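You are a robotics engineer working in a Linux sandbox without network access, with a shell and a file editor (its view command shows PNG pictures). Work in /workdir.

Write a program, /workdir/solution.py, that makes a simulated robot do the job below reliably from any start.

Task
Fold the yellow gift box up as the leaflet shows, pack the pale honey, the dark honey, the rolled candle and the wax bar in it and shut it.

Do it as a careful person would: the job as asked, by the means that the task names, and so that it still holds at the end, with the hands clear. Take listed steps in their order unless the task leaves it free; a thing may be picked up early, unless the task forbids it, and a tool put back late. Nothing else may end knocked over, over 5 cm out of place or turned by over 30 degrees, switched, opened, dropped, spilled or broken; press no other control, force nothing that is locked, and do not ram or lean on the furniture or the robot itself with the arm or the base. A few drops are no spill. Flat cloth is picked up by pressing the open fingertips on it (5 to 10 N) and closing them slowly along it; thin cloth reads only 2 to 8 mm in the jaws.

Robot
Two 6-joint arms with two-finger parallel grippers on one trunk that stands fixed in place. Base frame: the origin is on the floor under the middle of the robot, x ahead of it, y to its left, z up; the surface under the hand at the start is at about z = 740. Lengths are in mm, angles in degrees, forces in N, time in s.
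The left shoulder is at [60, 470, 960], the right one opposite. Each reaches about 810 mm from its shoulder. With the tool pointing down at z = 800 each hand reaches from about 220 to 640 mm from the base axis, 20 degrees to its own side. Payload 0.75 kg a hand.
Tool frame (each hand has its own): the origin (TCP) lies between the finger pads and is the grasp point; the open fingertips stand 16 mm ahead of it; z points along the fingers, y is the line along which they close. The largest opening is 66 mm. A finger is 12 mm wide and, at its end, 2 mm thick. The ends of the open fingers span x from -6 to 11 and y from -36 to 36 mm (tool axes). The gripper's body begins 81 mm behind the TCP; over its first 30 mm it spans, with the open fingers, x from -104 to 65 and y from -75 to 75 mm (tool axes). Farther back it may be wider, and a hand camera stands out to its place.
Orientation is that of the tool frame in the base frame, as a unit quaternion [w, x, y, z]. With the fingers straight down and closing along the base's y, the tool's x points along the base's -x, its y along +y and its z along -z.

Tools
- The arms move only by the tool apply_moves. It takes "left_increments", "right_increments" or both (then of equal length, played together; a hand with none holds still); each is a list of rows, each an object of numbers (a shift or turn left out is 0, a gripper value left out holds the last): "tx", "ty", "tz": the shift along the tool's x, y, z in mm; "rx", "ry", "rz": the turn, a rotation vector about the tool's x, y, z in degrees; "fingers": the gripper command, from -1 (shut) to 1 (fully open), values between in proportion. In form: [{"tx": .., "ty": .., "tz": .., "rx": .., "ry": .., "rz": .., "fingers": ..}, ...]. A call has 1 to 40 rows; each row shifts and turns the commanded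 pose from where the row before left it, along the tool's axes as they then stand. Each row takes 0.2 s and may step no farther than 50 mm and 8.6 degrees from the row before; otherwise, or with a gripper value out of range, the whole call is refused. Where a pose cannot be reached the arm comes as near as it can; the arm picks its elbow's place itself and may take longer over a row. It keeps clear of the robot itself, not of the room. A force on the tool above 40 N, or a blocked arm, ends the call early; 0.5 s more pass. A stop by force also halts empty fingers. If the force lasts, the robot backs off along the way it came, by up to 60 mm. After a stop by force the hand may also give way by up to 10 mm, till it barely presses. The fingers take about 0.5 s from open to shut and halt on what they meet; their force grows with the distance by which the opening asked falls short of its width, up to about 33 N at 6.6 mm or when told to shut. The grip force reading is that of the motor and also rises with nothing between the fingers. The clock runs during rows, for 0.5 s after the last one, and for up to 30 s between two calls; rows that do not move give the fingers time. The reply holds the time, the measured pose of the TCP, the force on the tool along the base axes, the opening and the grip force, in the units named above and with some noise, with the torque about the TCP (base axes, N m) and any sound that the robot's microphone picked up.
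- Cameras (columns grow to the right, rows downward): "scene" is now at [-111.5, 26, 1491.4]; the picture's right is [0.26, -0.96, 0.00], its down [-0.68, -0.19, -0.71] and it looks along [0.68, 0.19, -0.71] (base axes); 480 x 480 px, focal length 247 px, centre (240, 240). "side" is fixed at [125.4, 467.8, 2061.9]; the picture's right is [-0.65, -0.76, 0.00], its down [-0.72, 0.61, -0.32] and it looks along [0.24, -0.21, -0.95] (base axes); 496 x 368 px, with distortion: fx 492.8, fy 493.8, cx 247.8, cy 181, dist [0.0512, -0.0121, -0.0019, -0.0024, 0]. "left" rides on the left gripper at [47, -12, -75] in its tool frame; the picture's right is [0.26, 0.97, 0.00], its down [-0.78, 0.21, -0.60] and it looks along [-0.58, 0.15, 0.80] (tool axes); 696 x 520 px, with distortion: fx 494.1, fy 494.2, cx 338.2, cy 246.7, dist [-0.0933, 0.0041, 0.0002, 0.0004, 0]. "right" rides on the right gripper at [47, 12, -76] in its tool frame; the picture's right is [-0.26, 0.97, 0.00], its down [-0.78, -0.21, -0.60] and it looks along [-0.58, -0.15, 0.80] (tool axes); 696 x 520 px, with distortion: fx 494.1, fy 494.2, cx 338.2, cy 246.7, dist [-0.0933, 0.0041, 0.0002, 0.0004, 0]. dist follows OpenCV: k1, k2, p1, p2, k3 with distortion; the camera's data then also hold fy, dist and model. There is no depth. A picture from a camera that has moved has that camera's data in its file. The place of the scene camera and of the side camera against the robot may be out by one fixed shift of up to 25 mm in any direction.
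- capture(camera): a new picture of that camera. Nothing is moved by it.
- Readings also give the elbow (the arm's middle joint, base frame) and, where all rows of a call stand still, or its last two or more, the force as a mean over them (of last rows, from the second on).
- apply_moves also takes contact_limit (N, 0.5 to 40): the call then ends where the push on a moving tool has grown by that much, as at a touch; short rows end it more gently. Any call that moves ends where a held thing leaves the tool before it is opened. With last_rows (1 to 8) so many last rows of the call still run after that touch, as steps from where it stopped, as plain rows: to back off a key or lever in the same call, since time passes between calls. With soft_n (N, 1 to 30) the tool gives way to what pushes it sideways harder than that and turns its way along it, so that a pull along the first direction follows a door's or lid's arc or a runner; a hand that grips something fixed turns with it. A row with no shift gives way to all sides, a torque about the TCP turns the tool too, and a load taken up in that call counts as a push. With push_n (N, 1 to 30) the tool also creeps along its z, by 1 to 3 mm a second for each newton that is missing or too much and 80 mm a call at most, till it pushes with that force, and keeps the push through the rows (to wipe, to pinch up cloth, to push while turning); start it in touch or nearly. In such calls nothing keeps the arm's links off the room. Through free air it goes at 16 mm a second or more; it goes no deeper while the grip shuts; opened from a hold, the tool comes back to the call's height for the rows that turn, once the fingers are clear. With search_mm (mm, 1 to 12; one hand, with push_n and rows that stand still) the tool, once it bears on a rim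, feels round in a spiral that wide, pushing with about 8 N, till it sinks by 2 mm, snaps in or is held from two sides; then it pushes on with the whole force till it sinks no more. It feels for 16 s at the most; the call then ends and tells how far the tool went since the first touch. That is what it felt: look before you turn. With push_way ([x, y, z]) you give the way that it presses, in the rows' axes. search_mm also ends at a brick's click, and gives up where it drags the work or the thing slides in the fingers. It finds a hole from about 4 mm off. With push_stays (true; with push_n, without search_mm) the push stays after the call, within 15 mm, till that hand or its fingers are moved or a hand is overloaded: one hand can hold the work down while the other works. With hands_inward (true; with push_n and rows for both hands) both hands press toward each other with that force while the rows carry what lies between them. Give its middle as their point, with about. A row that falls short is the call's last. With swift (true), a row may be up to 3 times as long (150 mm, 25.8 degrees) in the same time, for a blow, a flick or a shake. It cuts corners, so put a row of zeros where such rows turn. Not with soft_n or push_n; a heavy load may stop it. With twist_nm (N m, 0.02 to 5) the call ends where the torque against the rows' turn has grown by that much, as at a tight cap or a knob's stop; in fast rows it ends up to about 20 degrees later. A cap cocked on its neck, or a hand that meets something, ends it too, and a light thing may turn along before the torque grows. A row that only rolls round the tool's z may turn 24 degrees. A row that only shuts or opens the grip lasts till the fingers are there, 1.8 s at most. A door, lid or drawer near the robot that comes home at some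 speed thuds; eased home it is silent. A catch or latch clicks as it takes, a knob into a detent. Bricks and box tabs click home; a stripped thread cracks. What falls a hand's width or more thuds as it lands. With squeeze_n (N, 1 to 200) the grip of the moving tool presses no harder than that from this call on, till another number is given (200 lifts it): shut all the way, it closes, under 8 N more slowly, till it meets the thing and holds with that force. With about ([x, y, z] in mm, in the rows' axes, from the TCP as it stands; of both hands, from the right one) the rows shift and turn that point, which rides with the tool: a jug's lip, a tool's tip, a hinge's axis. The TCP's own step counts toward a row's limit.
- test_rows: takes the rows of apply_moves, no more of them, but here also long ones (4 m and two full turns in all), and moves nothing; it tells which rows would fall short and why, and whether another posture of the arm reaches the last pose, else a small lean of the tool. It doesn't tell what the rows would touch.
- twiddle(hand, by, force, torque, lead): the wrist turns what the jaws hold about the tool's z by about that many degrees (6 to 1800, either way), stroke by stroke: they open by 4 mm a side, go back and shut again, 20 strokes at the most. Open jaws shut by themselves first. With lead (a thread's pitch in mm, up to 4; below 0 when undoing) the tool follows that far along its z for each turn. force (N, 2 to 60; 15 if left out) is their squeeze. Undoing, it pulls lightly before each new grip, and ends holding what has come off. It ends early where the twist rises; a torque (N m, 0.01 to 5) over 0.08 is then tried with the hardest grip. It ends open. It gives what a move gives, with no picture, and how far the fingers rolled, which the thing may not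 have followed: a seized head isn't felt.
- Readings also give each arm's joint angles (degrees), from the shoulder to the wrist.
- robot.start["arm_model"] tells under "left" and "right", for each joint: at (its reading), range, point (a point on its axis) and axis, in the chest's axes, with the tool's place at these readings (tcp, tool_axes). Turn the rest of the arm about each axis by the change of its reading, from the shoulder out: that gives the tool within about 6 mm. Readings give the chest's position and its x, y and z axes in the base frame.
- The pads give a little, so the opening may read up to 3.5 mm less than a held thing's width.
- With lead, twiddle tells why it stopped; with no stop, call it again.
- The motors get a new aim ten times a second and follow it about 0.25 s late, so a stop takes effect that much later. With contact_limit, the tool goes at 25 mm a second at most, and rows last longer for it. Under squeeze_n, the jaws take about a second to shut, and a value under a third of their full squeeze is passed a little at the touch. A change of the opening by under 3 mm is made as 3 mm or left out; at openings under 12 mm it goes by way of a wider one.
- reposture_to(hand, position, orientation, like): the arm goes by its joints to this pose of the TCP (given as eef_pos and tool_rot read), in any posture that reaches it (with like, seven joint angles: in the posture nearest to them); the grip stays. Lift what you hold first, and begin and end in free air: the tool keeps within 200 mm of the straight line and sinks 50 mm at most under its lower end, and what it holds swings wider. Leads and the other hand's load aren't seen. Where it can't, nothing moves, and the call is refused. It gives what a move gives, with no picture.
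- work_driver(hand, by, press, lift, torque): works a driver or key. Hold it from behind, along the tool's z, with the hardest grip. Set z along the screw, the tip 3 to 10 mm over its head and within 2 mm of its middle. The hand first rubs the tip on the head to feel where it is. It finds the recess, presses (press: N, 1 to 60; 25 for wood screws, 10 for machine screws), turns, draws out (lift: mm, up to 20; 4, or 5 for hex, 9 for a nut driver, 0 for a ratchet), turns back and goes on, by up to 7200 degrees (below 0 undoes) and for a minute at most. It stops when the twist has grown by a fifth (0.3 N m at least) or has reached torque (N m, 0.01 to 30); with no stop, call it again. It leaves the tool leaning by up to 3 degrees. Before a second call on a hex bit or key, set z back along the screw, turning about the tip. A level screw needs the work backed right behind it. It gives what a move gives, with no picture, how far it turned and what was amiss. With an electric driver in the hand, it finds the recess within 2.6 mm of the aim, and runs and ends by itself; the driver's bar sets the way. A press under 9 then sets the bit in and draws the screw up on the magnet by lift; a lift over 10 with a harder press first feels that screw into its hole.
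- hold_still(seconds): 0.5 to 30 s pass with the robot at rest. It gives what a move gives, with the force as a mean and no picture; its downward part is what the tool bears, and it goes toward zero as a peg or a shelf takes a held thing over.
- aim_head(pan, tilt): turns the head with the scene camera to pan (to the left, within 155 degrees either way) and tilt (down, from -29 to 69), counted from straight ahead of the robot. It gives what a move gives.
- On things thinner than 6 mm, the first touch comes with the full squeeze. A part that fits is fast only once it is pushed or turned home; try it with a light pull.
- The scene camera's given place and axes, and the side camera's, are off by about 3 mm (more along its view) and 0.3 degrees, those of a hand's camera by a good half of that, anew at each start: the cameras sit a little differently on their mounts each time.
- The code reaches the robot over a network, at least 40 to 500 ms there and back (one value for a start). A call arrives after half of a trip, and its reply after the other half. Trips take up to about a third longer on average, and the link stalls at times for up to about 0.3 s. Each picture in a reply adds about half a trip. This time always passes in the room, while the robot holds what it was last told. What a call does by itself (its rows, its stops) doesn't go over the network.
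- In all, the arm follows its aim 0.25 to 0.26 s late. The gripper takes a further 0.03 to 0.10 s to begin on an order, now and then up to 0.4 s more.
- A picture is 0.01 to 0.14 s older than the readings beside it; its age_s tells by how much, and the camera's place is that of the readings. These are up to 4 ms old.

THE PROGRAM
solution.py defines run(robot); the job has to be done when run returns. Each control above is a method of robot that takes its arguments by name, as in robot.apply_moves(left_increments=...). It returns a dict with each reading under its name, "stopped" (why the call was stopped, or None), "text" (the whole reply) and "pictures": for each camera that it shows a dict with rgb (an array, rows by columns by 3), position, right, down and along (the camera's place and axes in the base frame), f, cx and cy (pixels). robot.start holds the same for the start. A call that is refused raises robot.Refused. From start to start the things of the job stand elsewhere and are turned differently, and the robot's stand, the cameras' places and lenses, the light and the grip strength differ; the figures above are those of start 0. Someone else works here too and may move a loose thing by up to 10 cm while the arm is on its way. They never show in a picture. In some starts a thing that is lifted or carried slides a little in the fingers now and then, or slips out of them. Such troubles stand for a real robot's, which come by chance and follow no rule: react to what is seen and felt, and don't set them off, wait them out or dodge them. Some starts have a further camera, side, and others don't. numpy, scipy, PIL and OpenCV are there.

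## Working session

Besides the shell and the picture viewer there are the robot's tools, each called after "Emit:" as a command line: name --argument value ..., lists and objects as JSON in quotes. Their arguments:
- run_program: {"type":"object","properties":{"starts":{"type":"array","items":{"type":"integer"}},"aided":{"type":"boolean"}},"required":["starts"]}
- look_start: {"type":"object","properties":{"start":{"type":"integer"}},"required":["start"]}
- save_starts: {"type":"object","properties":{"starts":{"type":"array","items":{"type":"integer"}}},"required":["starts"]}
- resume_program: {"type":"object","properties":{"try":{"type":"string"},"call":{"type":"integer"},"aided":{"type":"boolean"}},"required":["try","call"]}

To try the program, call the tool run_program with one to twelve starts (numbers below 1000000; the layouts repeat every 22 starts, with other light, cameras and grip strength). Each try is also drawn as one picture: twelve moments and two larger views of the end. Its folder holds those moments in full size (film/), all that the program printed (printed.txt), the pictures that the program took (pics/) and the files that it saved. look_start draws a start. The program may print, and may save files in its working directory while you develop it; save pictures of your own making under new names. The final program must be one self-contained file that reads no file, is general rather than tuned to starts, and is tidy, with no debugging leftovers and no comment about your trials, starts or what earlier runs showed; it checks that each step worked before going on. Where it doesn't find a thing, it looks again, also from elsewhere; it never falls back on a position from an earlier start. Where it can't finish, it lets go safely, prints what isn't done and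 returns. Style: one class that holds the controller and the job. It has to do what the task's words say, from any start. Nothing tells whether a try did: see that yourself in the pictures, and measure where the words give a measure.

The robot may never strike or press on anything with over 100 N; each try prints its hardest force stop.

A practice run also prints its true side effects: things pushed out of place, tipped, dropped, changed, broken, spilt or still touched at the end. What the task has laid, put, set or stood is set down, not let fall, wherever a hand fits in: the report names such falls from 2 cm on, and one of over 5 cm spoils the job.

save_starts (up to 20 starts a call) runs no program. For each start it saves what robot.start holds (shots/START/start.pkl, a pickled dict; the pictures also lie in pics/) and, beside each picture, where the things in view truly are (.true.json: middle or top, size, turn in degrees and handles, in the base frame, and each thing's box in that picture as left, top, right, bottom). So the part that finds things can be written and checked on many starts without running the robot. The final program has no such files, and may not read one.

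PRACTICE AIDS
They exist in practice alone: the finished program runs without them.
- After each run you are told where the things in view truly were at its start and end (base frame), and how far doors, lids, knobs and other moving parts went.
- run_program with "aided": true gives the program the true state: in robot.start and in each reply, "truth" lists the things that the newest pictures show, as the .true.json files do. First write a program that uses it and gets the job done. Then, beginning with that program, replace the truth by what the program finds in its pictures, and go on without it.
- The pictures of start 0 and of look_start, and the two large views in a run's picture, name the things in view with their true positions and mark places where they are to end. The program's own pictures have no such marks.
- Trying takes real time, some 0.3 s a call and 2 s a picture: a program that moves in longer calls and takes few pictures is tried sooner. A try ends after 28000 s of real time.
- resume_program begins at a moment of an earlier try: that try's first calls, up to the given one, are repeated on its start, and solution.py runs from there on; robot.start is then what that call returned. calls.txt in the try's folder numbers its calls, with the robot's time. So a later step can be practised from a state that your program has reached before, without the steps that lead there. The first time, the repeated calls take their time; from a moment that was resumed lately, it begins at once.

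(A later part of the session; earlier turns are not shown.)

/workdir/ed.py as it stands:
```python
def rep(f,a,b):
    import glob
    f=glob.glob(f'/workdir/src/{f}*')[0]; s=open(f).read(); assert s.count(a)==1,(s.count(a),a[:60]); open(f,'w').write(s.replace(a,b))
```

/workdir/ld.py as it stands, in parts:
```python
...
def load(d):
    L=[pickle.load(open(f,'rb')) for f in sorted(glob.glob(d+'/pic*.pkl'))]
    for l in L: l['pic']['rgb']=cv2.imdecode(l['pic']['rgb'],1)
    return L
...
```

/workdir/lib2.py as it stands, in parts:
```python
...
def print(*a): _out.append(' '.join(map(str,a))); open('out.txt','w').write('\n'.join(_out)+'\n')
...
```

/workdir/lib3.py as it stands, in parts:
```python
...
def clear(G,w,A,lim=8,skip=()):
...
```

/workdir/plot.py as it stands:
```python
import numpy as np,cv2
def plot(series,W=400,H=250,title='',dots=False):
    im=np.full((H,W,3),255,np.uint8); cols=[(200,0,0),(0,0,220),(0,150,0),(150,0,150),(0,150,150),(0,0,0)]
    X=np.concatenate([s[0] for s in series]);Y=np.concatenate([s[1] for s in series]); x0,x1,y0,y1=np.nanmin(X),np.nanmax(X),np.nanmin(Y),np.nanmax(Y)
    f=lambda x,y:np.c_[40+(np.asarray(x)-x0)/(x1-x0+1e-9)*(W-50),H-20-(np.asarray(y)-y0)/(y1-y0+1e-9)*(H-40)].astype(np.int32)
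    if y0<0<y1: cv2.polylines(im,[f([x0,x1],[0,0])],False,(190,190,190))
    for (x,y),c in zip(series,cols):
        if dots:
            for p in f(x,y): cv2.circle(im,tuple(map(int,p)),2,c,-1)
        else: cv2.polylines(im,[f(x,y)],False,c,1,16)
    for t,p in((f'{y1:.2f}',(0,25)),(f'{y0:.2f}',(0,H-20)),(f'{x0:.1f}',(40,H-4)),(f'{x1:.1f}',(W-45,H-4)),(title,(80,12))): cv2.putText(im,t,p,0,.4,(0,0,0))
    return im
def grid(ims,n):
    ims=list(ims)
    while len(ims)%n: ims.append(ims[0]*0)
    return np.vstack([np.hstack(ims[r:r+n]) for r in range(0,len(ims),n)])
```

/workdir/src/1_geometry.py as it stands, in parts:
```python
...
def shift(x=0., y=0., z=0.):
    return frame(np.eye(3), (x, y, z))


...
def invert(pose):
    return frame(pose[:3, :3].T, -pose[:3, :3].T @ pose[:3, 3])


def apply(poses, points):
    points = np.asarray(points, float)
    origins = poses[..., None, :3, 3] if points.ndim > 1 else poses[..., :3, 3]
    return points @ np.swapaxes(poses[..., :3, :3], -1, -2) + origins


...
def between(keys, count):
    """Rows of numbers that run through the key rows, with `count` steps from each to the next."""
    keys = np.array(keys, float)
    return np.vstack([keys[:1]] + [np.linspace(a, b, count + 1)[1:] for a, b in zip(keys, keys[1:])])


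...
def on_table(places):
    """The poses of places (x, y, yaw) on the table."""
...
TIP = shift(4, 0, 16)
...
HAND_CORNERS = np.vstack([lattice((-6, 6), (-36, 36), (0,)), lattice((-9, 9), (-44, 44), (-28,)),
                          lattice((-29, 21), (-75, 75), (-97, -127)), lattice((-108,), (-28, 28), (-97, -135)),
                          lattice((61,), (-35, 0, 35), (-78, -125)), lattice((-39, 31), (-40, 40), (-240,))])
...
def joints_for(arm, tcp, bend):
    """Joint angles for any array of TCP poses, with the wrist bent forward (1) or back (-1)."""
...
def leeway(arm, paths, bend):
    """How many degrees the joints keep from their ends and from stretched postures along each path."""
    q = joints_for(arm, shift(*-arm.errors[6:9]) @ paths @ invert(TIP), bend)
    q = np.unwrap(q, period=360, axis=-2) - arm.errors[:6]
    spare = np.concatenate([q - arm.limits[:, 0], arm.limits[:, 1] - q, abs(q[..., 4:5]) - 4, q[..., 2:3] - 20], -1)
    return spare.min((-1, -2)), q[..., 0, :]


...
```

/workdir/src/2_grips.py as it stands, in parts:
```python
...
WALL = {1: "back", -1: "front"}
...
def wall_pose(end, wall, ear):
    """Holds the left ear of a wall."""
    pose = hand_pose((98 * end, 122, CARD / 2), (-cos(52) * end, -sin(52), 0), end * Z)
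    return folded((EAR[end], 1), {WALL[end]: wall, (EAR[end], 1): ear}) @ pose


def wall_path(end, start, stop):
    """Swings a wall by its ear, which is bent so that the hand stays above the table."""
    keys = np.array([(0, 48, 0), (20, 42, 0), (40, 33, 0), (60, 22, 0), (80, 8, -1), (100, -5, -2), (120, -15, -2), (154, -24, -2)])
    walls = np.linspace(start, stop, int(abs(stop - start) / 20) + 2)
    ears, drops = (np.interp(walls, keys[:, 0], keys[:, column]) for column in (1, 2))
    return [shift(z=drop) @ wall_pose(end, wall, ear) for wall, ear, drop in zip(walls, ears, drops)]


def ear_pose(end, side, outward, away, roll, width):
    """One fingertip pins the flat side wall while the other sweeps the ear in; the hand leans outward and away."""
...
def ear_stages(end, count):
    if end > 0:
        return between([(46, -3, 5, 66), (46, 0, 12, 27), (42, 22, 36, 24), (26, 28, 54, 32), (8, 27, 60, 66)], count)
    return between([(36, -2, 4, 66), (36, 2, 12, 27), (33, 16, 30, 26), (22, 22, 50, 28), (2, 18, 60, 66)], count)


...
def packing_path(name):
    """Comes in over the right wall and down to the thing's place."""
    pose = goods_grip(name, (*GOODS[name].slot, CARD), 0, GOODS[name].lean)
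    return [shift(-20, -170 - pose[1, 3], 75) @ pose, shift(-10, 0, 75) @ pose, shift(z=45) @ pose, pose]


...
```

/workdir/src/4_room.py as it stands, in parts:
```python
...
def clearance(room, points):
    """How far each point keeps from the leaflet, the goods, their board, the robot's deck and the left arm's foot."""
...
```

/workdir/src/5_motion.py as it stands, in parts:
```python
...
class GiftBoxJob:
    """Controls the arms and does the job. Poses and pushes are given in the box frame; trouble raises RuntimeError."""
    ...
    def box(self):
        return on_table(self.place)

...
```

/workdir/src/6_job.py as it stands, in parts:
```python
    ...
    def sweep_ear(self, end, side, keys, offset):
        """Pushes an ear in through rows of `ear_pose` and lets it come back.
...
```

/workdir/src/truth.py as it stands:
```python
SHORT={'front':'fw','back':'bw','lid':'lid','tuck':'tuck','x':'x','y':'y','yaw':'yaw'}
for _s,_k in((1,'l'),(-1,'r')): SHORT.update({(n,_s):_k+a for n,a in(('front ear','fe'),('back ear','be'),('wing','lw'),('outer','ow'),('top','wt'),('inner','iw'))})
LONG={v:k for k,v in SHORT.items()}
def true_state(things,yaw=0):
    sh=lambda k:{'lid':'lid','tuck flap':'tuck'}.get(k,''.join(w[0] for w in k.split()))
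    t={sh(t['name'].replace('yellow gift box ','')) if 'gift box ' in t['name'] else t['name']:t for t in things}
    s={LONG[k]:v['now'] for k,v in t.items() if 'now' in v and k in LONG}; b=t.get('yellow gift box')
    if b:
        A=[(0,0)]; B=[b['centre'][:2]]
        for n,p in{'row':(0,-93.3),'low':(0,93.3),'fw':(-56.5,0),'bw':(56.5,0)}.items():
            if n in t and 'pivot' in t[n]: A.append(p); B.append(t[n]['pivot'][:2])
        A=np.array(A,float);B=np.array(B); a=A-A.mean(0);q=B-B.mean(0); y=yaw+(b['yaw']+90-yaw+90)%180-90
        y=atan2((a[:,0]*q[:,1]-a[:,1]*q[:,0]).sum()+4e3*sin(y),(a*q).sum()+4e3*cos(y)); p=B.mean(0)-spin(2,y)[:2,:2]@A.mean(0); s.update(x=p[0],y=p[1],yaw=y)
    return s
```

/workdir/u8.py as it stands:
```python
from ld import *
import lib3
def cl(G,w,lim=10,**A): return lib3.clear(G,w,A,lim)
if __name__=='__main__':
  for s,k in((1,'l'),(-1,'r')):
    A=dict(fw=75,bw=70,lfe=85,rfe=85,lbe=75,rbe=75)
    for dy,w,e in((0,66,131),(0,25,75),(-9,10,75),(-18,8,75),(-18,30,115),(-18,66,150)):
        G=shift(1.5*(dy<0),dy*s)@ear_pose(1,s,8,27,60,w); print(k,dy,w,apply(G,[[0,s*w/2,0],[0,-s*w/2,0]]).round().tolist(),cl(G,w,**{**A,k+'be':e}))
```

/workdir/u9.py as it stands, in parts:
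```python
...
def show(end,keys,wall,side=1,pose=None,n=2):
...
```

```bash
cd /workdir && cat > st.py <<'E'
from ld import *
def state(run,n):
    j=GiftBoxJob.__new__(GiftBoxJob); j.__dict__.update(pickle.loads(pickle.load(open(glob.glob(f'/workdir/*/{run}/states.pkl')[0],'rb'))[n])); return j
E
cat > t.py <<'E'
from st import *
print(pickle.load(open('data/105_start5/states.pkl','rb')).keys())
j=state('105_start5',367); print(j.arm.q,j.arm.in_step,j.arm.limits.T)
p=packing_path('pale honey')
for b in 1,-1: print(leeway(j.arm,j.box@np.array(p),b))
E
python3 t.py; cat src/4_room.py | sed -n 1,152p
```

```text
dict_keys([0, 38, 48, 77, 104, 115, 136, 154, 183, 211, 220, 233, 244, 254, 268, 302, 334, 340, 346, 348, 357, 367, 388])
[ 63.8  38.   77.8 -33.9  36.6  55. ] True [[-175. -104.    2. -175. -105. -175.]
 [ 175.   70.  178.  175.  126.  175.]]
(np.float64(22.523052900505494), array([ 51.5,  35.3,  86.3, -44.8,  46.9,  87.2]))
(np.float64(25.26557838618827), array([ 51.5,  35.3,  86.3, 135.2, -49.6, -92.8]))
# ---------------------------------------------------------------- seeing the room

BOARD, BOARD_SPOTS = 8, lattice((-40, 40), (-50, 50), [0])
LEAFLET_LEAN, LEAFLET_WIDTH, LEAFLET_DEPTH, LEAFLET_HEIGHT = 36, 420, 193, 265
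MAP_X, MAP_Y = np.arange(0, 1000, 5), np.arange(-700, 900, 5)
MAP = lattice(MAP_X, MAP_Y, [TABLE_Z]).reshape(len(MAP_X), len(MAP_Y), 3)


def find_pattern(image, outlines):
    """The place on the map at which flat shapes cover an image's high values best, and how well they do."""
    image, best = np.pad(image, 62), (None, -np.inf)
    for yaw in range(-180, 180, 3):
        shape = np.zeros((125, 125), np.float32)
        for outline in outlines:
            cv2.fillConvexPoly(shape, (apply(turn(Z, yaw), outline)[:, 1::-1] / 5 + 62).round().astype(np.int32), 1)
        agreement = cv2.matchTemplate(image, 2 * shape - cv2.dilate(shape, np.ones((7, 7))), cv2.TM_CCORR) / shape.sum()
        i, j = np.unravel_index(agreement.argmax(), agreement.shape)
        best = max(best, (np.array([MAP_X[i], MAP_Y[j], yaw], float), agreement[i, j]), key=lambda option: option[1])
    return best


def find_blank(view):
    return find_pattern(sample(view.card, project(view, MAP)), [panel.corners for panel in PANELS.values()])


def yellow_spots(view):
    """A map of how much each place looks like a small yellow thing that stands free."""
    tint = sample(view.gold, project(view, MAP + 35 * Z))
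    return cv2.blur(tint, (5, 5)) - cv2.medianBlur((255 * tint).astype(np.uint8), 17) / np.float32(255) * 1.5


def find_board(view):
    """The place of the board, told by the four things on it, and how clearly the three faintest of them show."""
    spots = yellow_spots(view)
    places = lattice(MAP_X[::2], MAP_Y[::2], range(0, 180, 10))
    cells = (apply(on_table(places), BOARD_SPOTS)[..., 1::-1] - (MAP_Y[0], MAP_X[0])) / 5
    scores = np.sort(sample(spots, cells.reshape(100, -1, 2)).reshape(-1, 4))[:, :3].mean(1)
    return places[scores.argmax()], scores.max()


def standing(place):
    """The pose of a thing whose foot is at a place (x, y, yaw, height over the table)."""
    return shift(z=place[3]) @ on_table(place[:3])


def outline_match(views, name, place, bands):
    """What share of the outline of a thing's yellow part shows, tested at these distances in pixels to either side."""
    total = shown = 0
    for view in views:
        hull = cv2.convexHull(project(view, apply(standing(place), GOODS[name].solid)).astype(np.float32))[:, 0]
        hull = np.vstack([hull, hull[:1]])
        run = np.r_[0, np.cumsum(norm(np.diff(hull, axis=0)))]
        points = np.stack([np.interp(np.linspace(0, run[-1], 60, endpoint=False), run, values) for values in hull.T], 1)
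        normals = unit((np.roll(points, -1, 0) - np.roll(points, 1, 0)) @ [[0, -1], [1, 0]])
        inside, outside = (sample(view.gold, points + way * normals * np.reshape(bands, (-1, 1, 1))) for way in (-1, 1))
        seen = sample(view.open, points)
        total, shown = total + (np.tanh(5 * (inside - outside)) * seen).mean(), shown + seen.mean()
    return total / max(shown, .9)


def match_good(views, name, spot):
    """The place near a spot at which a thing matches best, on the board or on the table, and how well."""
    matches = []
    for yaw, height in lattice((0, 60, 120) if name == "wax bar" else [0], (0, BOARD)):
        place = np.r_[spot[:2], yaw, height]
        for bands, step in ((3, 7, 12), 6), ((1.5, 3), 1):
            place, score = climb(lambda at: outline_match(views, name, at, bands), place, step * np.array([1, 1, 2, 0]), 3)
        matches.append((place, score))
    return max(matches, key=lambda match: match[1])


def glass_shade(views, place):
    """How bright (0 to 1) the side of a jar is."""
    points = apply(standing(place), drum(18, (14, 18, 22, 26)))
    shades = [[0]]
    for view in views:
        pixels = project(view, points[unit(points[:, :2] - place[:2]) @ unit(view.camera[:2, 3] - place[:2]) > .5])
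        shades.append(sample(view.rgb[..., 1], pixels)[sample(view.open, pixels) > .9])
    return np.percentile(np.concatenate(shades), 30) / 255


def find_goods(views, names, middle):
    """The places of those of the named things that the views show round a point."""
    spots = np.max([yellow_spots(view) for view in views], 0)
    peaks = MAP[(spots > .1) & (spots == cv2.dilate(spots, np.ones((11, 11)))) & (norm(MAP[..., :2] - middle[:2]) < 220)]
    matches = [[match_good(views, name, peak) for peak in peaks] for name in names]
    merits = [[max(score, .53) + glass_shade(views, place) * {"pale honey": .1, "dark honey": -.1}.get(name, 0) * (score > .53)
               for place, score in row] for name, row in zip(names, matches)]
    pairs = zip(*linear_sum_assignment(np.array(merits), maximize=True))
    return {names[row]: matches[row][column][0] for row, column in pairs if matches[row][column][1] > .53}


def board_under(goods, guess):
    """The place of the board that puts most of the goods on their spots."""
    def nearness(place):
        spots = apply(on_table(place), BOARD_SPOTS)[:, :2]
        return -sum(np.log(25 + norm(spots - good[:2]).min() ** 2) for good in goods.values())

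    return max((climb(nearness, guess + (0, 0, yaw), (8, 8, 8), 4) for yaw in range(0, 180, 30)), key=lambda peak: peak[1])[0]


def leaflet_likeness(views, places, pitch):
    """How well a leaflet, white with three rows of three yellow drawings, fits the views with its foot at each place."""
    across, up = lattice(np.arange(-200, 201, pitch), np.arange(5, 280, pitch)).T
    aside, above = abs(wrap(across * 360 / 135)) * 135 / 360, abs(wrap((up - 49) * 360 / 92)) * 92 / 360
    drawn = np.where(up < 95, (aside / 53) ** 3 + (above / 34) ** 3 < 1, .6 * (np.hypot(aside / 31, above / 36) < 1))
    points = apply(on_table(places), np.c_[up * sin(LEAFLET_LEAN), across, up * cos(LEAFLET_LEAN)])
    total = shown = 0
    for view in views:
        tint, seen = (sample(image, project(view, points)) for image in (view.tint, view.open))
        count = seen.sum(-1, keepdims=True) + 1e-6
        a, b = (seen * (values - (values * seen).sum(-1, keepdims=True) / count) for values in (tint, drawn))
        total = total + count[..., 0] * (a * b).sum(-1) / np.sqrt((a * a + 1e-3 * seen).sum(-1) * (b * b).sum(-1) + 1e-6)
        shown = shown + count[..., 0]
    return total / (shown + .15 * len(drawn))


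def find_leaflet(view):
    places = lattice(np.arange(400, 950, 20), np.arange(-300, 700, 20), np.arange(-45, 46, 15))
    scores = np.concatenate([leaflet_likeness([view], part, 20) for part in np.array_split(places, 20)])
    peaks = [climb(lambda place: leaflet_likeness([view], place, 10), places[index], (8, 8, 4), 3)
             for index in np.argsort(-scores)[:12]]
    return max(peaks, key=lambda peak: peak[1])


def find_table(view, inside):
    """The outline of the part of the table that the view shows round a point on it, as rows (nx, ny, offset)."""
    rgb, card = (sample(image, project(view, MAP)) for image in (view.rgb, view.card))
    grey = (rgb.min(2) > .72 * rgb.max(2)) & (rgb.max(2) > 95)
    top = cv2.morphologyEx((grey | (card > 0)).astype(np.uint8), cv2.MORPH_CLOSE, np.ones((3, 3)))
    top = cv2.morphologyEx(top * (MAP[..., 0] > 230), cv2.MORPH_OPEN, np.ones((7, 7)))
    labels = cv2.connectedComponents(top)[1]
    label = np.bincount(labels[(norm(MAP[..., :2] - inside) < 150) & (top > 0)]).argmax()
    return ConvexHull(MAP[labels == label][:, :2]).equations


def clearance(room, points):
    """How far each point keeps from the leaflet, the goods, their board, the robot's deck and the left arm's foot."""
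    height = points[..., 2] - TABLE_Z
    deck = np.maximum(points[..., 0] - 185, np.maximum(height - 93, 40 - height))
    foot = np.maximum(norm(points[..., :2] - (60, 470)) - 90, 40 - height)
    behind, across, _ = np.moveaxis(apply(invert(on_table(room.leaflet)), points), -1, 0)
    leaflet = np.max([height * sin(LEAFLET_LEAN) - behind * cos(LEAFLET_LEAN), -behind, behind - LEAFLET_DEPTH,
                      abs(across) - LEAFLET_WIDTH / 2, height - LEAFLET_HEIGHT], 0)
    gaps = [deck, foot, leaflet] + [np.maximum(norm(points[..., :2] - place[:2]) - 22, 2 * (height - place[3] - 39))
                                    for place in room.goods.values()]
    if room.board is not None:
        beside = (abs(apply(invert(on_table(room.board)), points)[..., :2]) - (80, 100)).max(-1)
        gaps.append(np.maximum(beside, 5 * (height - BOARD)))
    return np.min(gaps, 0)
```

```bash
cd /workdir && cat > t.py <<'E'
from u8 import *
for end,k,A in (1,'b',{}),(-1,'f',dict(bw=90)):
  for w,e in (120,-15),(154,-24),(154,-28),(162,-32),(168,-36):
    G=shift(z=-2)@wall_pose(end,w,e); print(w,e,G[:3,3],lib3.clear(G,2,{**A,k+'w':w-10,'l'+k+'e':e+6},20,skip=('l'+k+'e',)))
E
python3 t.py
```

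```text
120 -15 [ 42.9 120.9  39.5] {'cam/llw': 3, 'fp/llw': 17, 'fm/llw': 15}
154 -24 [ 24.9 119.2  29.3] {'rail/table': 18, 'rail/liw': 18, 'cam/llw': 2, 'fp/llw': 13, 'fm/llw': 13}
154 -28 [ 25.8 118.3  31.1] {'cam/llw': 1, 'fp/llw': 13, 'fm/llw': 13}
162 -32 [ 22.3 117.1  28.4] {'cam/llw': 2, 'fp/llw': 14, 'fm/llw': 14}
168 -36 [ 19.8 115.9  26.4] {'rail/table': 19, 'rail/liw': 18, 'cam/llw': 2, 'fp/llw': 14, 'fm/llw': 15}
120 -15 [-42.9 120.9  39.5] {}
154 -24 [-24.9 119.2  29.3] {'rail/table': 18, 'rail/liw': 18, 'cam/lbe': 16, 'cam/llw': 10}
154 -28 [-25.8 118.3  31.1] {'cam/lbe': 18, 'cam/llw': 8}
162 -32 [-22.3 117.1  28.4] {'cam/lbe': 13, 'cam/llw': 12}
168 -36 [-19.8 115.9  26.4] {'rail/table': 19, 'rail/liw': 18, 'rail/llw': 9, 'cam/lbe': 9, 'cam/llw': 18, 'fm/lbe': 19}
```

```bash
cd /workdir && cp -r src src_105 && python3 - <<'E'
from ed import rep
rep(2,"(154, -24, -2)])","(168, -36, -2)])")
rep(2,"wall_path(1, 90, 154)","wall_path(1, 90, 168)")
rep(2,"wall_path(-1, 0, 154)","wall_path(-1, 0, 168)")
rep(6,"wall_path(end, 120, 154)","wall_path(end, 120, 168)")
rep(2,"(8, 27, 60, 66)","(0, 27, 62, 66)")
rep(6,"""        if end > 0:
            self.sweep_ear(end, side, between([(*keys[-1, :3], 8), keys[-1]], 8), np.array([1.5, -18 * side, 0]))
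""","")
rep(6,"self.changes = {wall: 85, ear: 4}","self.changes = {wall: 89, ear: 4}")
rep(6,"self.changes = {WALL[end]: 70, ear: 86}","self.changes = {WALL[end]: 78, ear: 86}")
rep(5,"key=lambda option: option[0] - .01 * abs(option[1][3]))","key=lambda option: min(option[0], 12) + .1 * option[0] + 3 * (option[1][4] > 0))")
E
./mk < dryjob.txt; time python3 dry.py "range(20)" 2>&1 | tail -30 | cut -c1-200; ./mk < full.txt
```

```text
0 ok 473 1125 DRY 355,290,4 m30| 395,290,-16 340,330,0 m18| 395,340,0 m30| 430,335,-20 m27| 420,270,10 m30| Rp Rr Rw 390,275,-40 m17| (-21, 7, [150, 241, 800]) 
; 1 ok 474 1130 DRY 430,295,22 m30| 455,305,2 345,340,2 m18| 395,340,0 m30| 430,335,-20 m28| 425,270,10 m30| Rp Rr Rw 390,275,-40 m17| (-21, 7, [159, 245, 800]) 
; 2 ok 459 1102 DRY 330,385,4 m30| 405,385,-14 340,470,0 m19| 395,470,0 m30| 455,470,0 m27| 455,415,32 m30| Rr Rw 390,275,-40 m17| (-19, 8, [156, 565, 814]) 
; 3 ok 427 1020 DRY 300,380,-4 m30| 405,380,-14 340,470,0 m19| 395,470,0 m30| 455,470,0 m27| 445,415,32 m30| 390,275,-40 m17| (-19, 8, [156, 565, 814]) 
; 4 ok 450 1080 DRY m30| 430,295,-4 340,330,0 m18| 395,340,0 m30| 430,335,-20 m27| 425,270,10 m30| Rr Rw 390,275,-40 m17| (-21, 7, [151, 241, 801]) 
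; 5 ok 457 1093 DRY 300,285,12 m30| 395,285,-16 340,330,0 m18| 395,340,0 m30| 430,335,-20 m27| 420,270,10 m30| Rr Rw 390,275,-40 m17| (-21, 7, [151, 241, 801]) 
; 6 ok 415 1000 DRY m29| 390,350,-18 340,335,0 m18| 395,375,0 m30| 450,415,-8 m28| 455,390,28 m30| 390,275,-40 m17| (-22, 7, [151, 246, 801]) 
; 7 ok 459 1093 DRY 365,280,6 m30| 420,280,-8 340,330,0 m18| 395,340,0 m30| 430,335,-20 m28| 420,270,10 m30| Rr Rw 390,275,-40 m17| (-21, 7, [151, 241, 801]) 
; 8 ok 465 1113 DRY m24| 385,210,-20 340,330,0 m18| 395,340,0 m30| 430,335,-20 m27| 420,270,10 m30| Rp Rr Rw 390,275,-40 m17| (-21, 7, [150, 241, 800]) 
; 9 ok 492 1174 DRY 415,195,42 m30| 480,230,6 340,330,0 m18| 395,340,0 m30| 430,335,-20 m28| 430,270,10 m30| Rp Rd Rr Rw 390,275,-40 m17| (-21, 7, [150, 241, 800]) 
; 10 ok 474 1130 DRY 400,265,14 m30| 435,275,-4 340,330,0 m18| 395,340,0 m30| 430,335,-20 m27| 425,270,10 m30| Rp Rd Rr 390,275,-40 m17| (-21, 7, [151, 241, 800]) 
; 11 ok 490 1172 DRY 305,145,-6 m30| 385,185,-20 340,330,0 m18| 395,340,0 m30| 430,335,-20 m28| 420,270,10 m30| Rp Rd Rr Rw 390,275,-40 m17| (-21, 7, [151, 241, 801]) 
; 12 ok 473 1133 DRY 325,285,-4 m30| 385,285,-20 340,330,0 m18| 395,340,0 m30| 430,335,-20 m28| 425,270,10 m30| Rd Rr Rw 390,275,-40 m17| (-21, 7, [151, 241, 801]) 
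; 13 ok 427 1022 DRY 330,400,6 m30| 410,390,-12 340,470,0 m19| 395,470,0 m30| 455,470,0 m27| 455,415,32 m30| 390,275,-40 m17| (-19, 8, [156, 565, 814]) 
; 14 ok 428 1024 DRY 310,405,16 m30| 435,420,-2 340,470,0 m19| 395,470,0 m30| 455,470,0 m27| 455,415,32 m30| 395,285,-34 m14| (-19, 8, [156, 565, 814]) 
; 15 ok 461 1091 DRY 285,170,-14 m15| 425,405,-6 340,470,0 m19| 395,470,0 m30| 455,445,-4 m27| 415,390,28 m30| Rr Rw 390,275,-40 m17| (-19, 8, [156, 565, 814]) 
; 16 ok 474 1136 DRY 370,250,34 m30| 465,275,4 340,330,0 m18| 395,340,0 m30| 430,335,-20 m27| 420,270,10 m30| Rp Rd Rw 390,275,-40 m17| (-21, 7, [150, 241, 800]) 
; 17 ok 464 1112 DRY m24| 425,300,-6 340,330,0 m18| 395,340,0 m30| 430,335,-20 m28| 425,270,10 m30| Rd Rr Rw 390,275,-40 m17| (-21, 7, [150, 241, 800]) 
; 18 ok 468 1118 DRY m30| 460,245,2 340,330,0 m18| 395,340,0 m30| 430,335,-20 m28| 420,270,10 m30| Rd Rr Rw 390,275,-40 m17| (-21, 7, [150, 241, 800]) 
; 19 ok 461 1097 DRY 300,215,-6 m30| 440,370,0 340,470,0 m19| 395,470,0 m30| 455,470,0 m27| 445,415,32 m30| Rr Rw 390,275,-40 m17| (-19, 8, [156, 565, 814]) 
; 
real	5m18.802s
user	4m44.909s
sys	0m32.862s
```

```bash
cd /workdir && cat dry.py dryjob.txt
```

```text
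import sys,pickle,os,runpy,json,glob
from lib3 import *
class Refused(Exception): pass
g=runpy.run_path('/workdir/solution.py')
class Mock:
    Refused=Refused; seen=0
    def __init__(s,n):
        s.start=pickle.load(open(f'/workdir/shots/{n}/start.pkl','rb')); s.st=dict(s.start); s.k={h:Kin(s.start,h) for h in('left','right')}
        s.c={h:tool(s.start,h) for h in s.k}; s.n=0; s.lay=n
        s.st['truth']=s.start['truth']=[t for f in glob.glob(f'/workdir/shots/{n}/pics/*.true.json') for t in json.load(open(f))['things']]; s.st['text']=''
    def apply_moves(s,**k):
        s.n+=1; s.st['clock']+=.8
        for h in s.k:
            for i,r in enumerate(k.get(h+'_increments',[])):
                t=[r.get(a,0) for a in('tx','ty','tz')]; w=[r.get(a,0) for a in('rx','ry','rz')]; s.st['clock']+=.2
                if np.linalg.norm(t)>50 or np.linalg.norm(w)>8.6: print('STEP',s.n,h,i,t,w)
                s.c[h]=s.c[h]@T(rv(w),t); q,e=s.k[h].ik(s.c[h],joints(s.st,h)); s.st[h+'_joint angles']=list(np.insert(q,2,0))
                if e>0 and s.n!=s.seen: s.seen=s.n; print('REACH',s.lay,s.n,h,i,q,round(e),[f.name for f in __import__('traceback').extract_stack()][-9:-4])
                if 'fingers' in r: s.st[h+'_gripper_width']=max(2,33*(1+r['fingers']))
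            M=s.c[h]; s.st[h+'_eef_pos']=list(M[:3,3]); s.st[h+'_tool_rot']=list(np.roll(Rot.from_matrix(M[:3,:3]).as_quat(),1))
        return dict(s.st)
    def reposture_to(s,hand,position,orientation,like):
        s.n+=1; s.st['clock']+=3; M=s.c[hand]=T(qR(orientation),position); s.st[hand+'_joint angles']=like; s.st[hand+'_eef_pos']=position; s.st[hand+'_tool_rot']=orientation; return dict(s.st)
    def __getattr__(s,a):
        def f(**k): s.n+=1; s.st['clock']+=k.get('seconds',0)+.4; return dict(s.st)
        return f
os.makedirs('/tmp/dry',exist_ok=True); os.chdir('/tmp/dry')
for n in eval(sys.argv[1]) if len(sys.argv)>1 else [0]:
    m=Mock(n); g['_out'].clear(); g['run'](m); print(n,'ok',m.n,round(m.st['clock']),*[l for l in g['_out'] if l.startswith(('HALT','DRY'))],end='; ')
class Dry(Dev):
    def survey(s):
        r=pickle.load(open('/workdir/data/rooms.pkl','rb'))[s.robot.r.lay]; s.truth(); s.low=(99,); s.pl=[]
        s.state.update(zip(STATE,r['box'])); s.room.leaflet=r['leaflet']; s.room.table=r['table']
        s.room.goods={k:np.r_[s.things[k]['centre'][:2],s.things[k]['yaw'],8] for k in GOODS if k in s.things}; s.room.board=board_under(s.room.goods,np.r_[np.mean(list(s.room.goods.values()),0)[:2],0]) if not r['board'] else np.r_[r['board']['centre'][:2],r['board']['yaw']]
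        for a in s.right,s.left:
            with s.using(a): s.park()
        with s.using(s.right): s.look_at_goods(0,list(GOODS),s.room.board); s.park()
    def snapshot(s): pass
    def save(s,tag=''): pass
    def look(s): s.photograph(apply(s.box,(0,0,20)),390); s.state=s.expected; s.changes={}
    def look_at_goods(s,n,w,near): [s.photograph(np.r_[near[:2],770],250+35*len(w),a) for a in(45,-45)]
    def rep(s,tag=''): s.clicked=True
    @property
    def width(s): return 38 if s.arm.fingers<-.9 and {'take','set_down'}&{f.name for f in traceback.extract_stack()} else super().width
    def better_place(s,name,grips):
        p=super().better_place(name,grips); s.pl.append('%.0f,%.0f,%.0f'%tuple(p) if (p!=s.place).any() else 'm%.0f|'%s.merits(STAGES[name],p[None])[0]); return p
    def bring_nearer(s,n): super().bring_nearer(n); s.pl.append('R'+n[0])
    def play(s,ps,*a,**k):
        r=SimpleNamespace(leaflet=s.room.leaflet,board=None,goods={})
        P=np.vstack([apply(tip_at(s.arm,q),HAND_CORNERS) for q in ps]); P=P[(P[:,0]>200)|(P[:,2]<950)]; c=clearance(r,P); s.low=min(s.low,(round(c.min()),s.done,P[c.argmin()].astype(int).tolist())); super().play(ps,*a,**k)
def say(*a): _out.append(' '.join(map(str,a)))
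def job(robot):
    j=Dry(robot)
    try: j.work()
    finally: say('DRY',' '.join(j.pl),j.low,*[l for l in _out if l.startswith('FAIL')][:2],'\n')
```

```bash
cd /workdir && cat > t.py <<'E'
from st import *
j=state('105_start7',115); a=j.left
for pl in (435,335,-20),(433,385,-11),(340,330,0),(400,330,0),(400,300,20):
  print(pl)
  for end in 1,-1:
    for side in 1,-1:
        P=on_table(pl)@np.array([ear_pose(end,side,*k) for k in ear_stages(end,3)])
        print('  ',end,side,[round(leeway(a,P,b)[0]) for b in(1,-1)],joints_for(a,P[-1]@invert(TIP),1),apply(P,HAND_CORNERS).reshape(-1,3)[:,0].min().round(), clearance(j.room,apply(P,HAND_CORNERS)).min().round())
print(apply(ear_pose(1,-1,0,27,62,66),HAND_CORNERS)[16:20],apply(ear_pose(1,-1,0,27,62,8),HAND_CORNERS)[16:20])
E
python3 t.py
```

```text
(435, 335, -20)
   1 1 [-53, 3] [  3.   26.5 122.9  58.9   8.9 137. ] 337.0 152.0
   1 -1 [-49, 3] [  36.6   26.4  123.1  -59.1    8.7 -137.2] 237.0 75.0
   -1 1 [23, -8] [  5.2  37.1  96.5  -3.   64.4 135.5] 375.0 190.0
   -1 -1 [24, -7] [  34.4   37.    96.7    2.8   64.3 -135.8] 239.0 54.0
(433, 385, -11)
   1 1 [-61, 1] [ -4.6  24.5 127.3  73.7   7.3 123.3] 319.0 134.0
   1 -1 [-56, 4] [  30.7   25.3  125.6  -68.5    9.4 -124.9] 262.0 86.0
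   -1 1 [26, -8] [ -2.6  34.5 101.7  -2.6  61.8 136.7] 343.0 158.0
   -1 -1 [25, -8] [  27.7   35.4   99.9    3.7   62.6 -134.1] 265.0 80.0
(340, 330, 0)
   1 1 [-170, 7] [  11.4   15.1  150.4 -156.5   13.1   18.1] 206.0 21.0
   1 -1 [-82, 11] [  49.1   24.   128.5  -66.7   21.9 -100. ] 206.0 21.0
   -1 1 [27, -1] [  5.1  21.4 128.8   4.7  47.6 150. ] 212.0 27.0
   -1 -1 [23, -16] [  38.9   31.4  108.2   11.6   56.4 -117.5] 212.0 27.0
(400, 330, 0)
   1 1 [-191, -11] [   8.9   19.8  138.3 -139.8    6.3   -1.2] 266.0 81.0
   1 -1 [-65, 3] [  41.8   28.3  118.9  -56.7   21.2 -117.4] 266.0 81.0
   -1 1 [27, -1] [  4.3  28.  115.1   3.9  54.8 150.1] 272.0 87.0
   -1 -1 [17, -14] [  34.1   37.6   95.3    9.4   63.5 -119.9] 272.0 87.0
(400, 300, 20)
   1 1 [-208, -28] [ 23.4  18.8 140.6 -89.2  18.2 -19.8] 202.0 48.0
   1 -1 [-70, -18] [  43.3   35.3  103.8  -43.3   36.2 -113. ] 302.0 100.0
   -1 1 [10, 8] [  9.1  23.9 123.8  13.9  48.2 167. ] 204.0 19.0
   -1 -1 [0, -19] [  32.9   43.    84.3   14.3   66.  -103.1] 340.0 58.0
[[ -86.3  -20.8   63.8]
 [-103.6  -20.8   97.7]
 [-111.9  -68.9   50.8]
 [-129.1  -68.9   84.6]] [[ -99.6  -45.7   57.1]
 [-116.8  -45.7   90.9]
 [-125.1  -93.8   44. ]
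 [-142.4  -93.8   77.9]]
```

```bash
cd /workdir && python3 - <<'E'
from ed import rep
rep(2,"(0, 27, 62, 66)","(8, 27, 60, 66)")
E
cat > t.py <<'E'
from u9 import *
from st import state
j=state('105_start7',115); a=j.left
for off,keys in ((8,-11),[(10,25,88,8),(10,25,90,36),(8,25,78,66)]),((4,-14),[(10,25,84,8),(10,25,84,36),(8,25,74,66)]):
    pose=lambda end,side,*k: shift(off[0],off[1]*side)@ear_pose(end,side,*k)
    for side in 1,-1:
        show(1,keys,85,side,pose,3 if side>0 else 1)
        for pl in (435,335,-20),(433,385,-11):
            P=on_table(pl)@np.array([pose(1,side,*k) for k in between(keys,3)]); print(pl,[round(leeway(a,P,b)[0]) for b in(1,-1)],joints_for(a,P[0]@invert(TIP),-1))
E
python3 t.py
```

```text
[10. 25. 88.  8.] [78. 53. 44.] [  6.3  18.8 -42. ] slip  {'mount/fw': 12, 'fp/lfe': 1}
[10.  25.  88.7 17.3] [88. 51. 46.] [  6.3  23.5 -42. ] slip [-1.2  1.6] {'mount/fw': 11, 'fp/lfe': 1}
[10.  25.  89.3 26.7] [99. 38. 53.] [ 21.2  27.5 -40. ] slip [0.3 1.5] {'mount/fw': 11, 'fp/lfe': -1}
[10. 25. 90. 36.] [112.  40.  52.] [ 20.4  31.6 -38. ] slip [2.8 1.4] {'mount/fw': 12, 'fp/lfe': 1}
[ 9.3 25.  86.  46. ] [125.  40.  51.] [ 19.2  35.7 -35. ] slip [0.5 3. ] {'mount/fw': 11}
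[ 8.7 25.  82.  56. ] [140.  37.  16.] [ 5.2 30.   0. ] slip [2.4 3.3] {'mount/fw': 11}
[ 8. 25. 78. 66.] [154.  41.  20.] [ 5.2 35.   0. ] slip [3.6 3.7] {'mount/fw': 10, 'mount/lfe': 12}
(435, 335, -20) [16, 12] [  -4.6   29.4  118.7 -123.1  -22.2  -71.8]
(433, 385, -11) [14, 10] [ -12.6   27.3  123.4 -117.1  -20.5  -77.4]
[10. 25. 88.  8.] [78. 53. 44.] [  6.3 -18.8 -42. ] slip  {'mount/fw': 12, 'fm/rfe': 1}
[10. 25. 90. 36.] [112.  40.  52.] [ 20.4 -31.6 -38. ] slip [0.8 4.6] {'mount/fw': 12, 'fm/rfe': 1}
[ 8. 25. 78. 66.] [154.  41.  20.] [  5.2 -35.    0. ] slip [7.1 9.8] {'mount/fw': 10, 'mount/rfe': 12, 'cam/lid': 9, 'cam/rlw': 10}
(435, 335, -20) [16, 12] [ 44.1  29.2 119.  122.8 -22.   71.9]
(433, 385, -11) [17, 13] [ 38.3  28.4 121.  121.  -22.8  76.6]
[10. 25. 84.  8.] [80. 52. 46.] [  9.4  18.8 -42. ] slip  {'fp/lfe': -1}
[10.  25.  84.  17.3] [90. 52. 46.] [  6.2  23.2 -41. ] slip [-1.7  2.1] {'fp/lfe': -1}
[10.  25.  84.  26.7] [100.  52.  46.] [  5.9  27.2 -39. ] slip [-0.2  2.1] {'fp/lfe': -1}
[10. 25. 84. 36.] [112.  40.  52.] [ 20.   31.3 -37. ] slip [1.4 2.1] {'fp/lfe': 6}
[ 9.3 25.  80.7 46. ] [127.  36.  14.] [ 5.2 25.   0. ] slip [1. 3.] {}
[ 8.7 25.  77.3 56. ] [142.  38.  18.] [ 5.2 30.   0. ] slip [2.5 3.3] {}
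[ 8. 25. 74. 66.] [154.  42.  21.] [ 5.2 35.   0. ] slip [3.6 3.6] {'mount/fw': 12}
(435, 335, -20) [16, 12] [  -4.3   28.9  119.8 -121.9  -21.8  -68.7]
(433, 385, -11) [14, 10] [ -12.3   26.8  124.5 -115.7  -20.1  -74.4]
[10. 25. 84.  8.] [80. 52. 46.] [  9.4 -18.8 -42. ] slip  {'fm/rfe': -1}
[10. 25. 84. 36.] [112.  40.  52.] [ 20.  -31.3 -37. ] slip [-2.   6.3] {'fm/rfe': 6}
[ 8. 25. 74. 66.] [154.  42.  21.] [  5.2 -35.    0. ] slip [7.2 9.9] {'mount/fw': 12, 'cam/lid': 10, 'cam/rlw': 10}
(435, 335, -20) [16, 12] [ 43.9  28.7 120.1 121.5 -21.6  68.7]
(433, 385, -11) [16, 12] [ 38.1  27.8 122.1 119.8 -22.4  73.5]
```

```bash
cd /workdir && python3 - <<'E'
from ed import rep
rep(6,"""        self.sweep_ear(end, side, keys, np.zeros(3))
""","""        self.sweep_ear(end, side, keys, np.zeros(3))
        if end > 0:
            self.sweep_ear(end, side, between([(10, 25, 86, 8), (10, 25, 87, 36), (8, 25, 76, 66)], 4), (6, -12 * side, 0))
""")
E
./mk < full.txt
```

```text
(no output)
```

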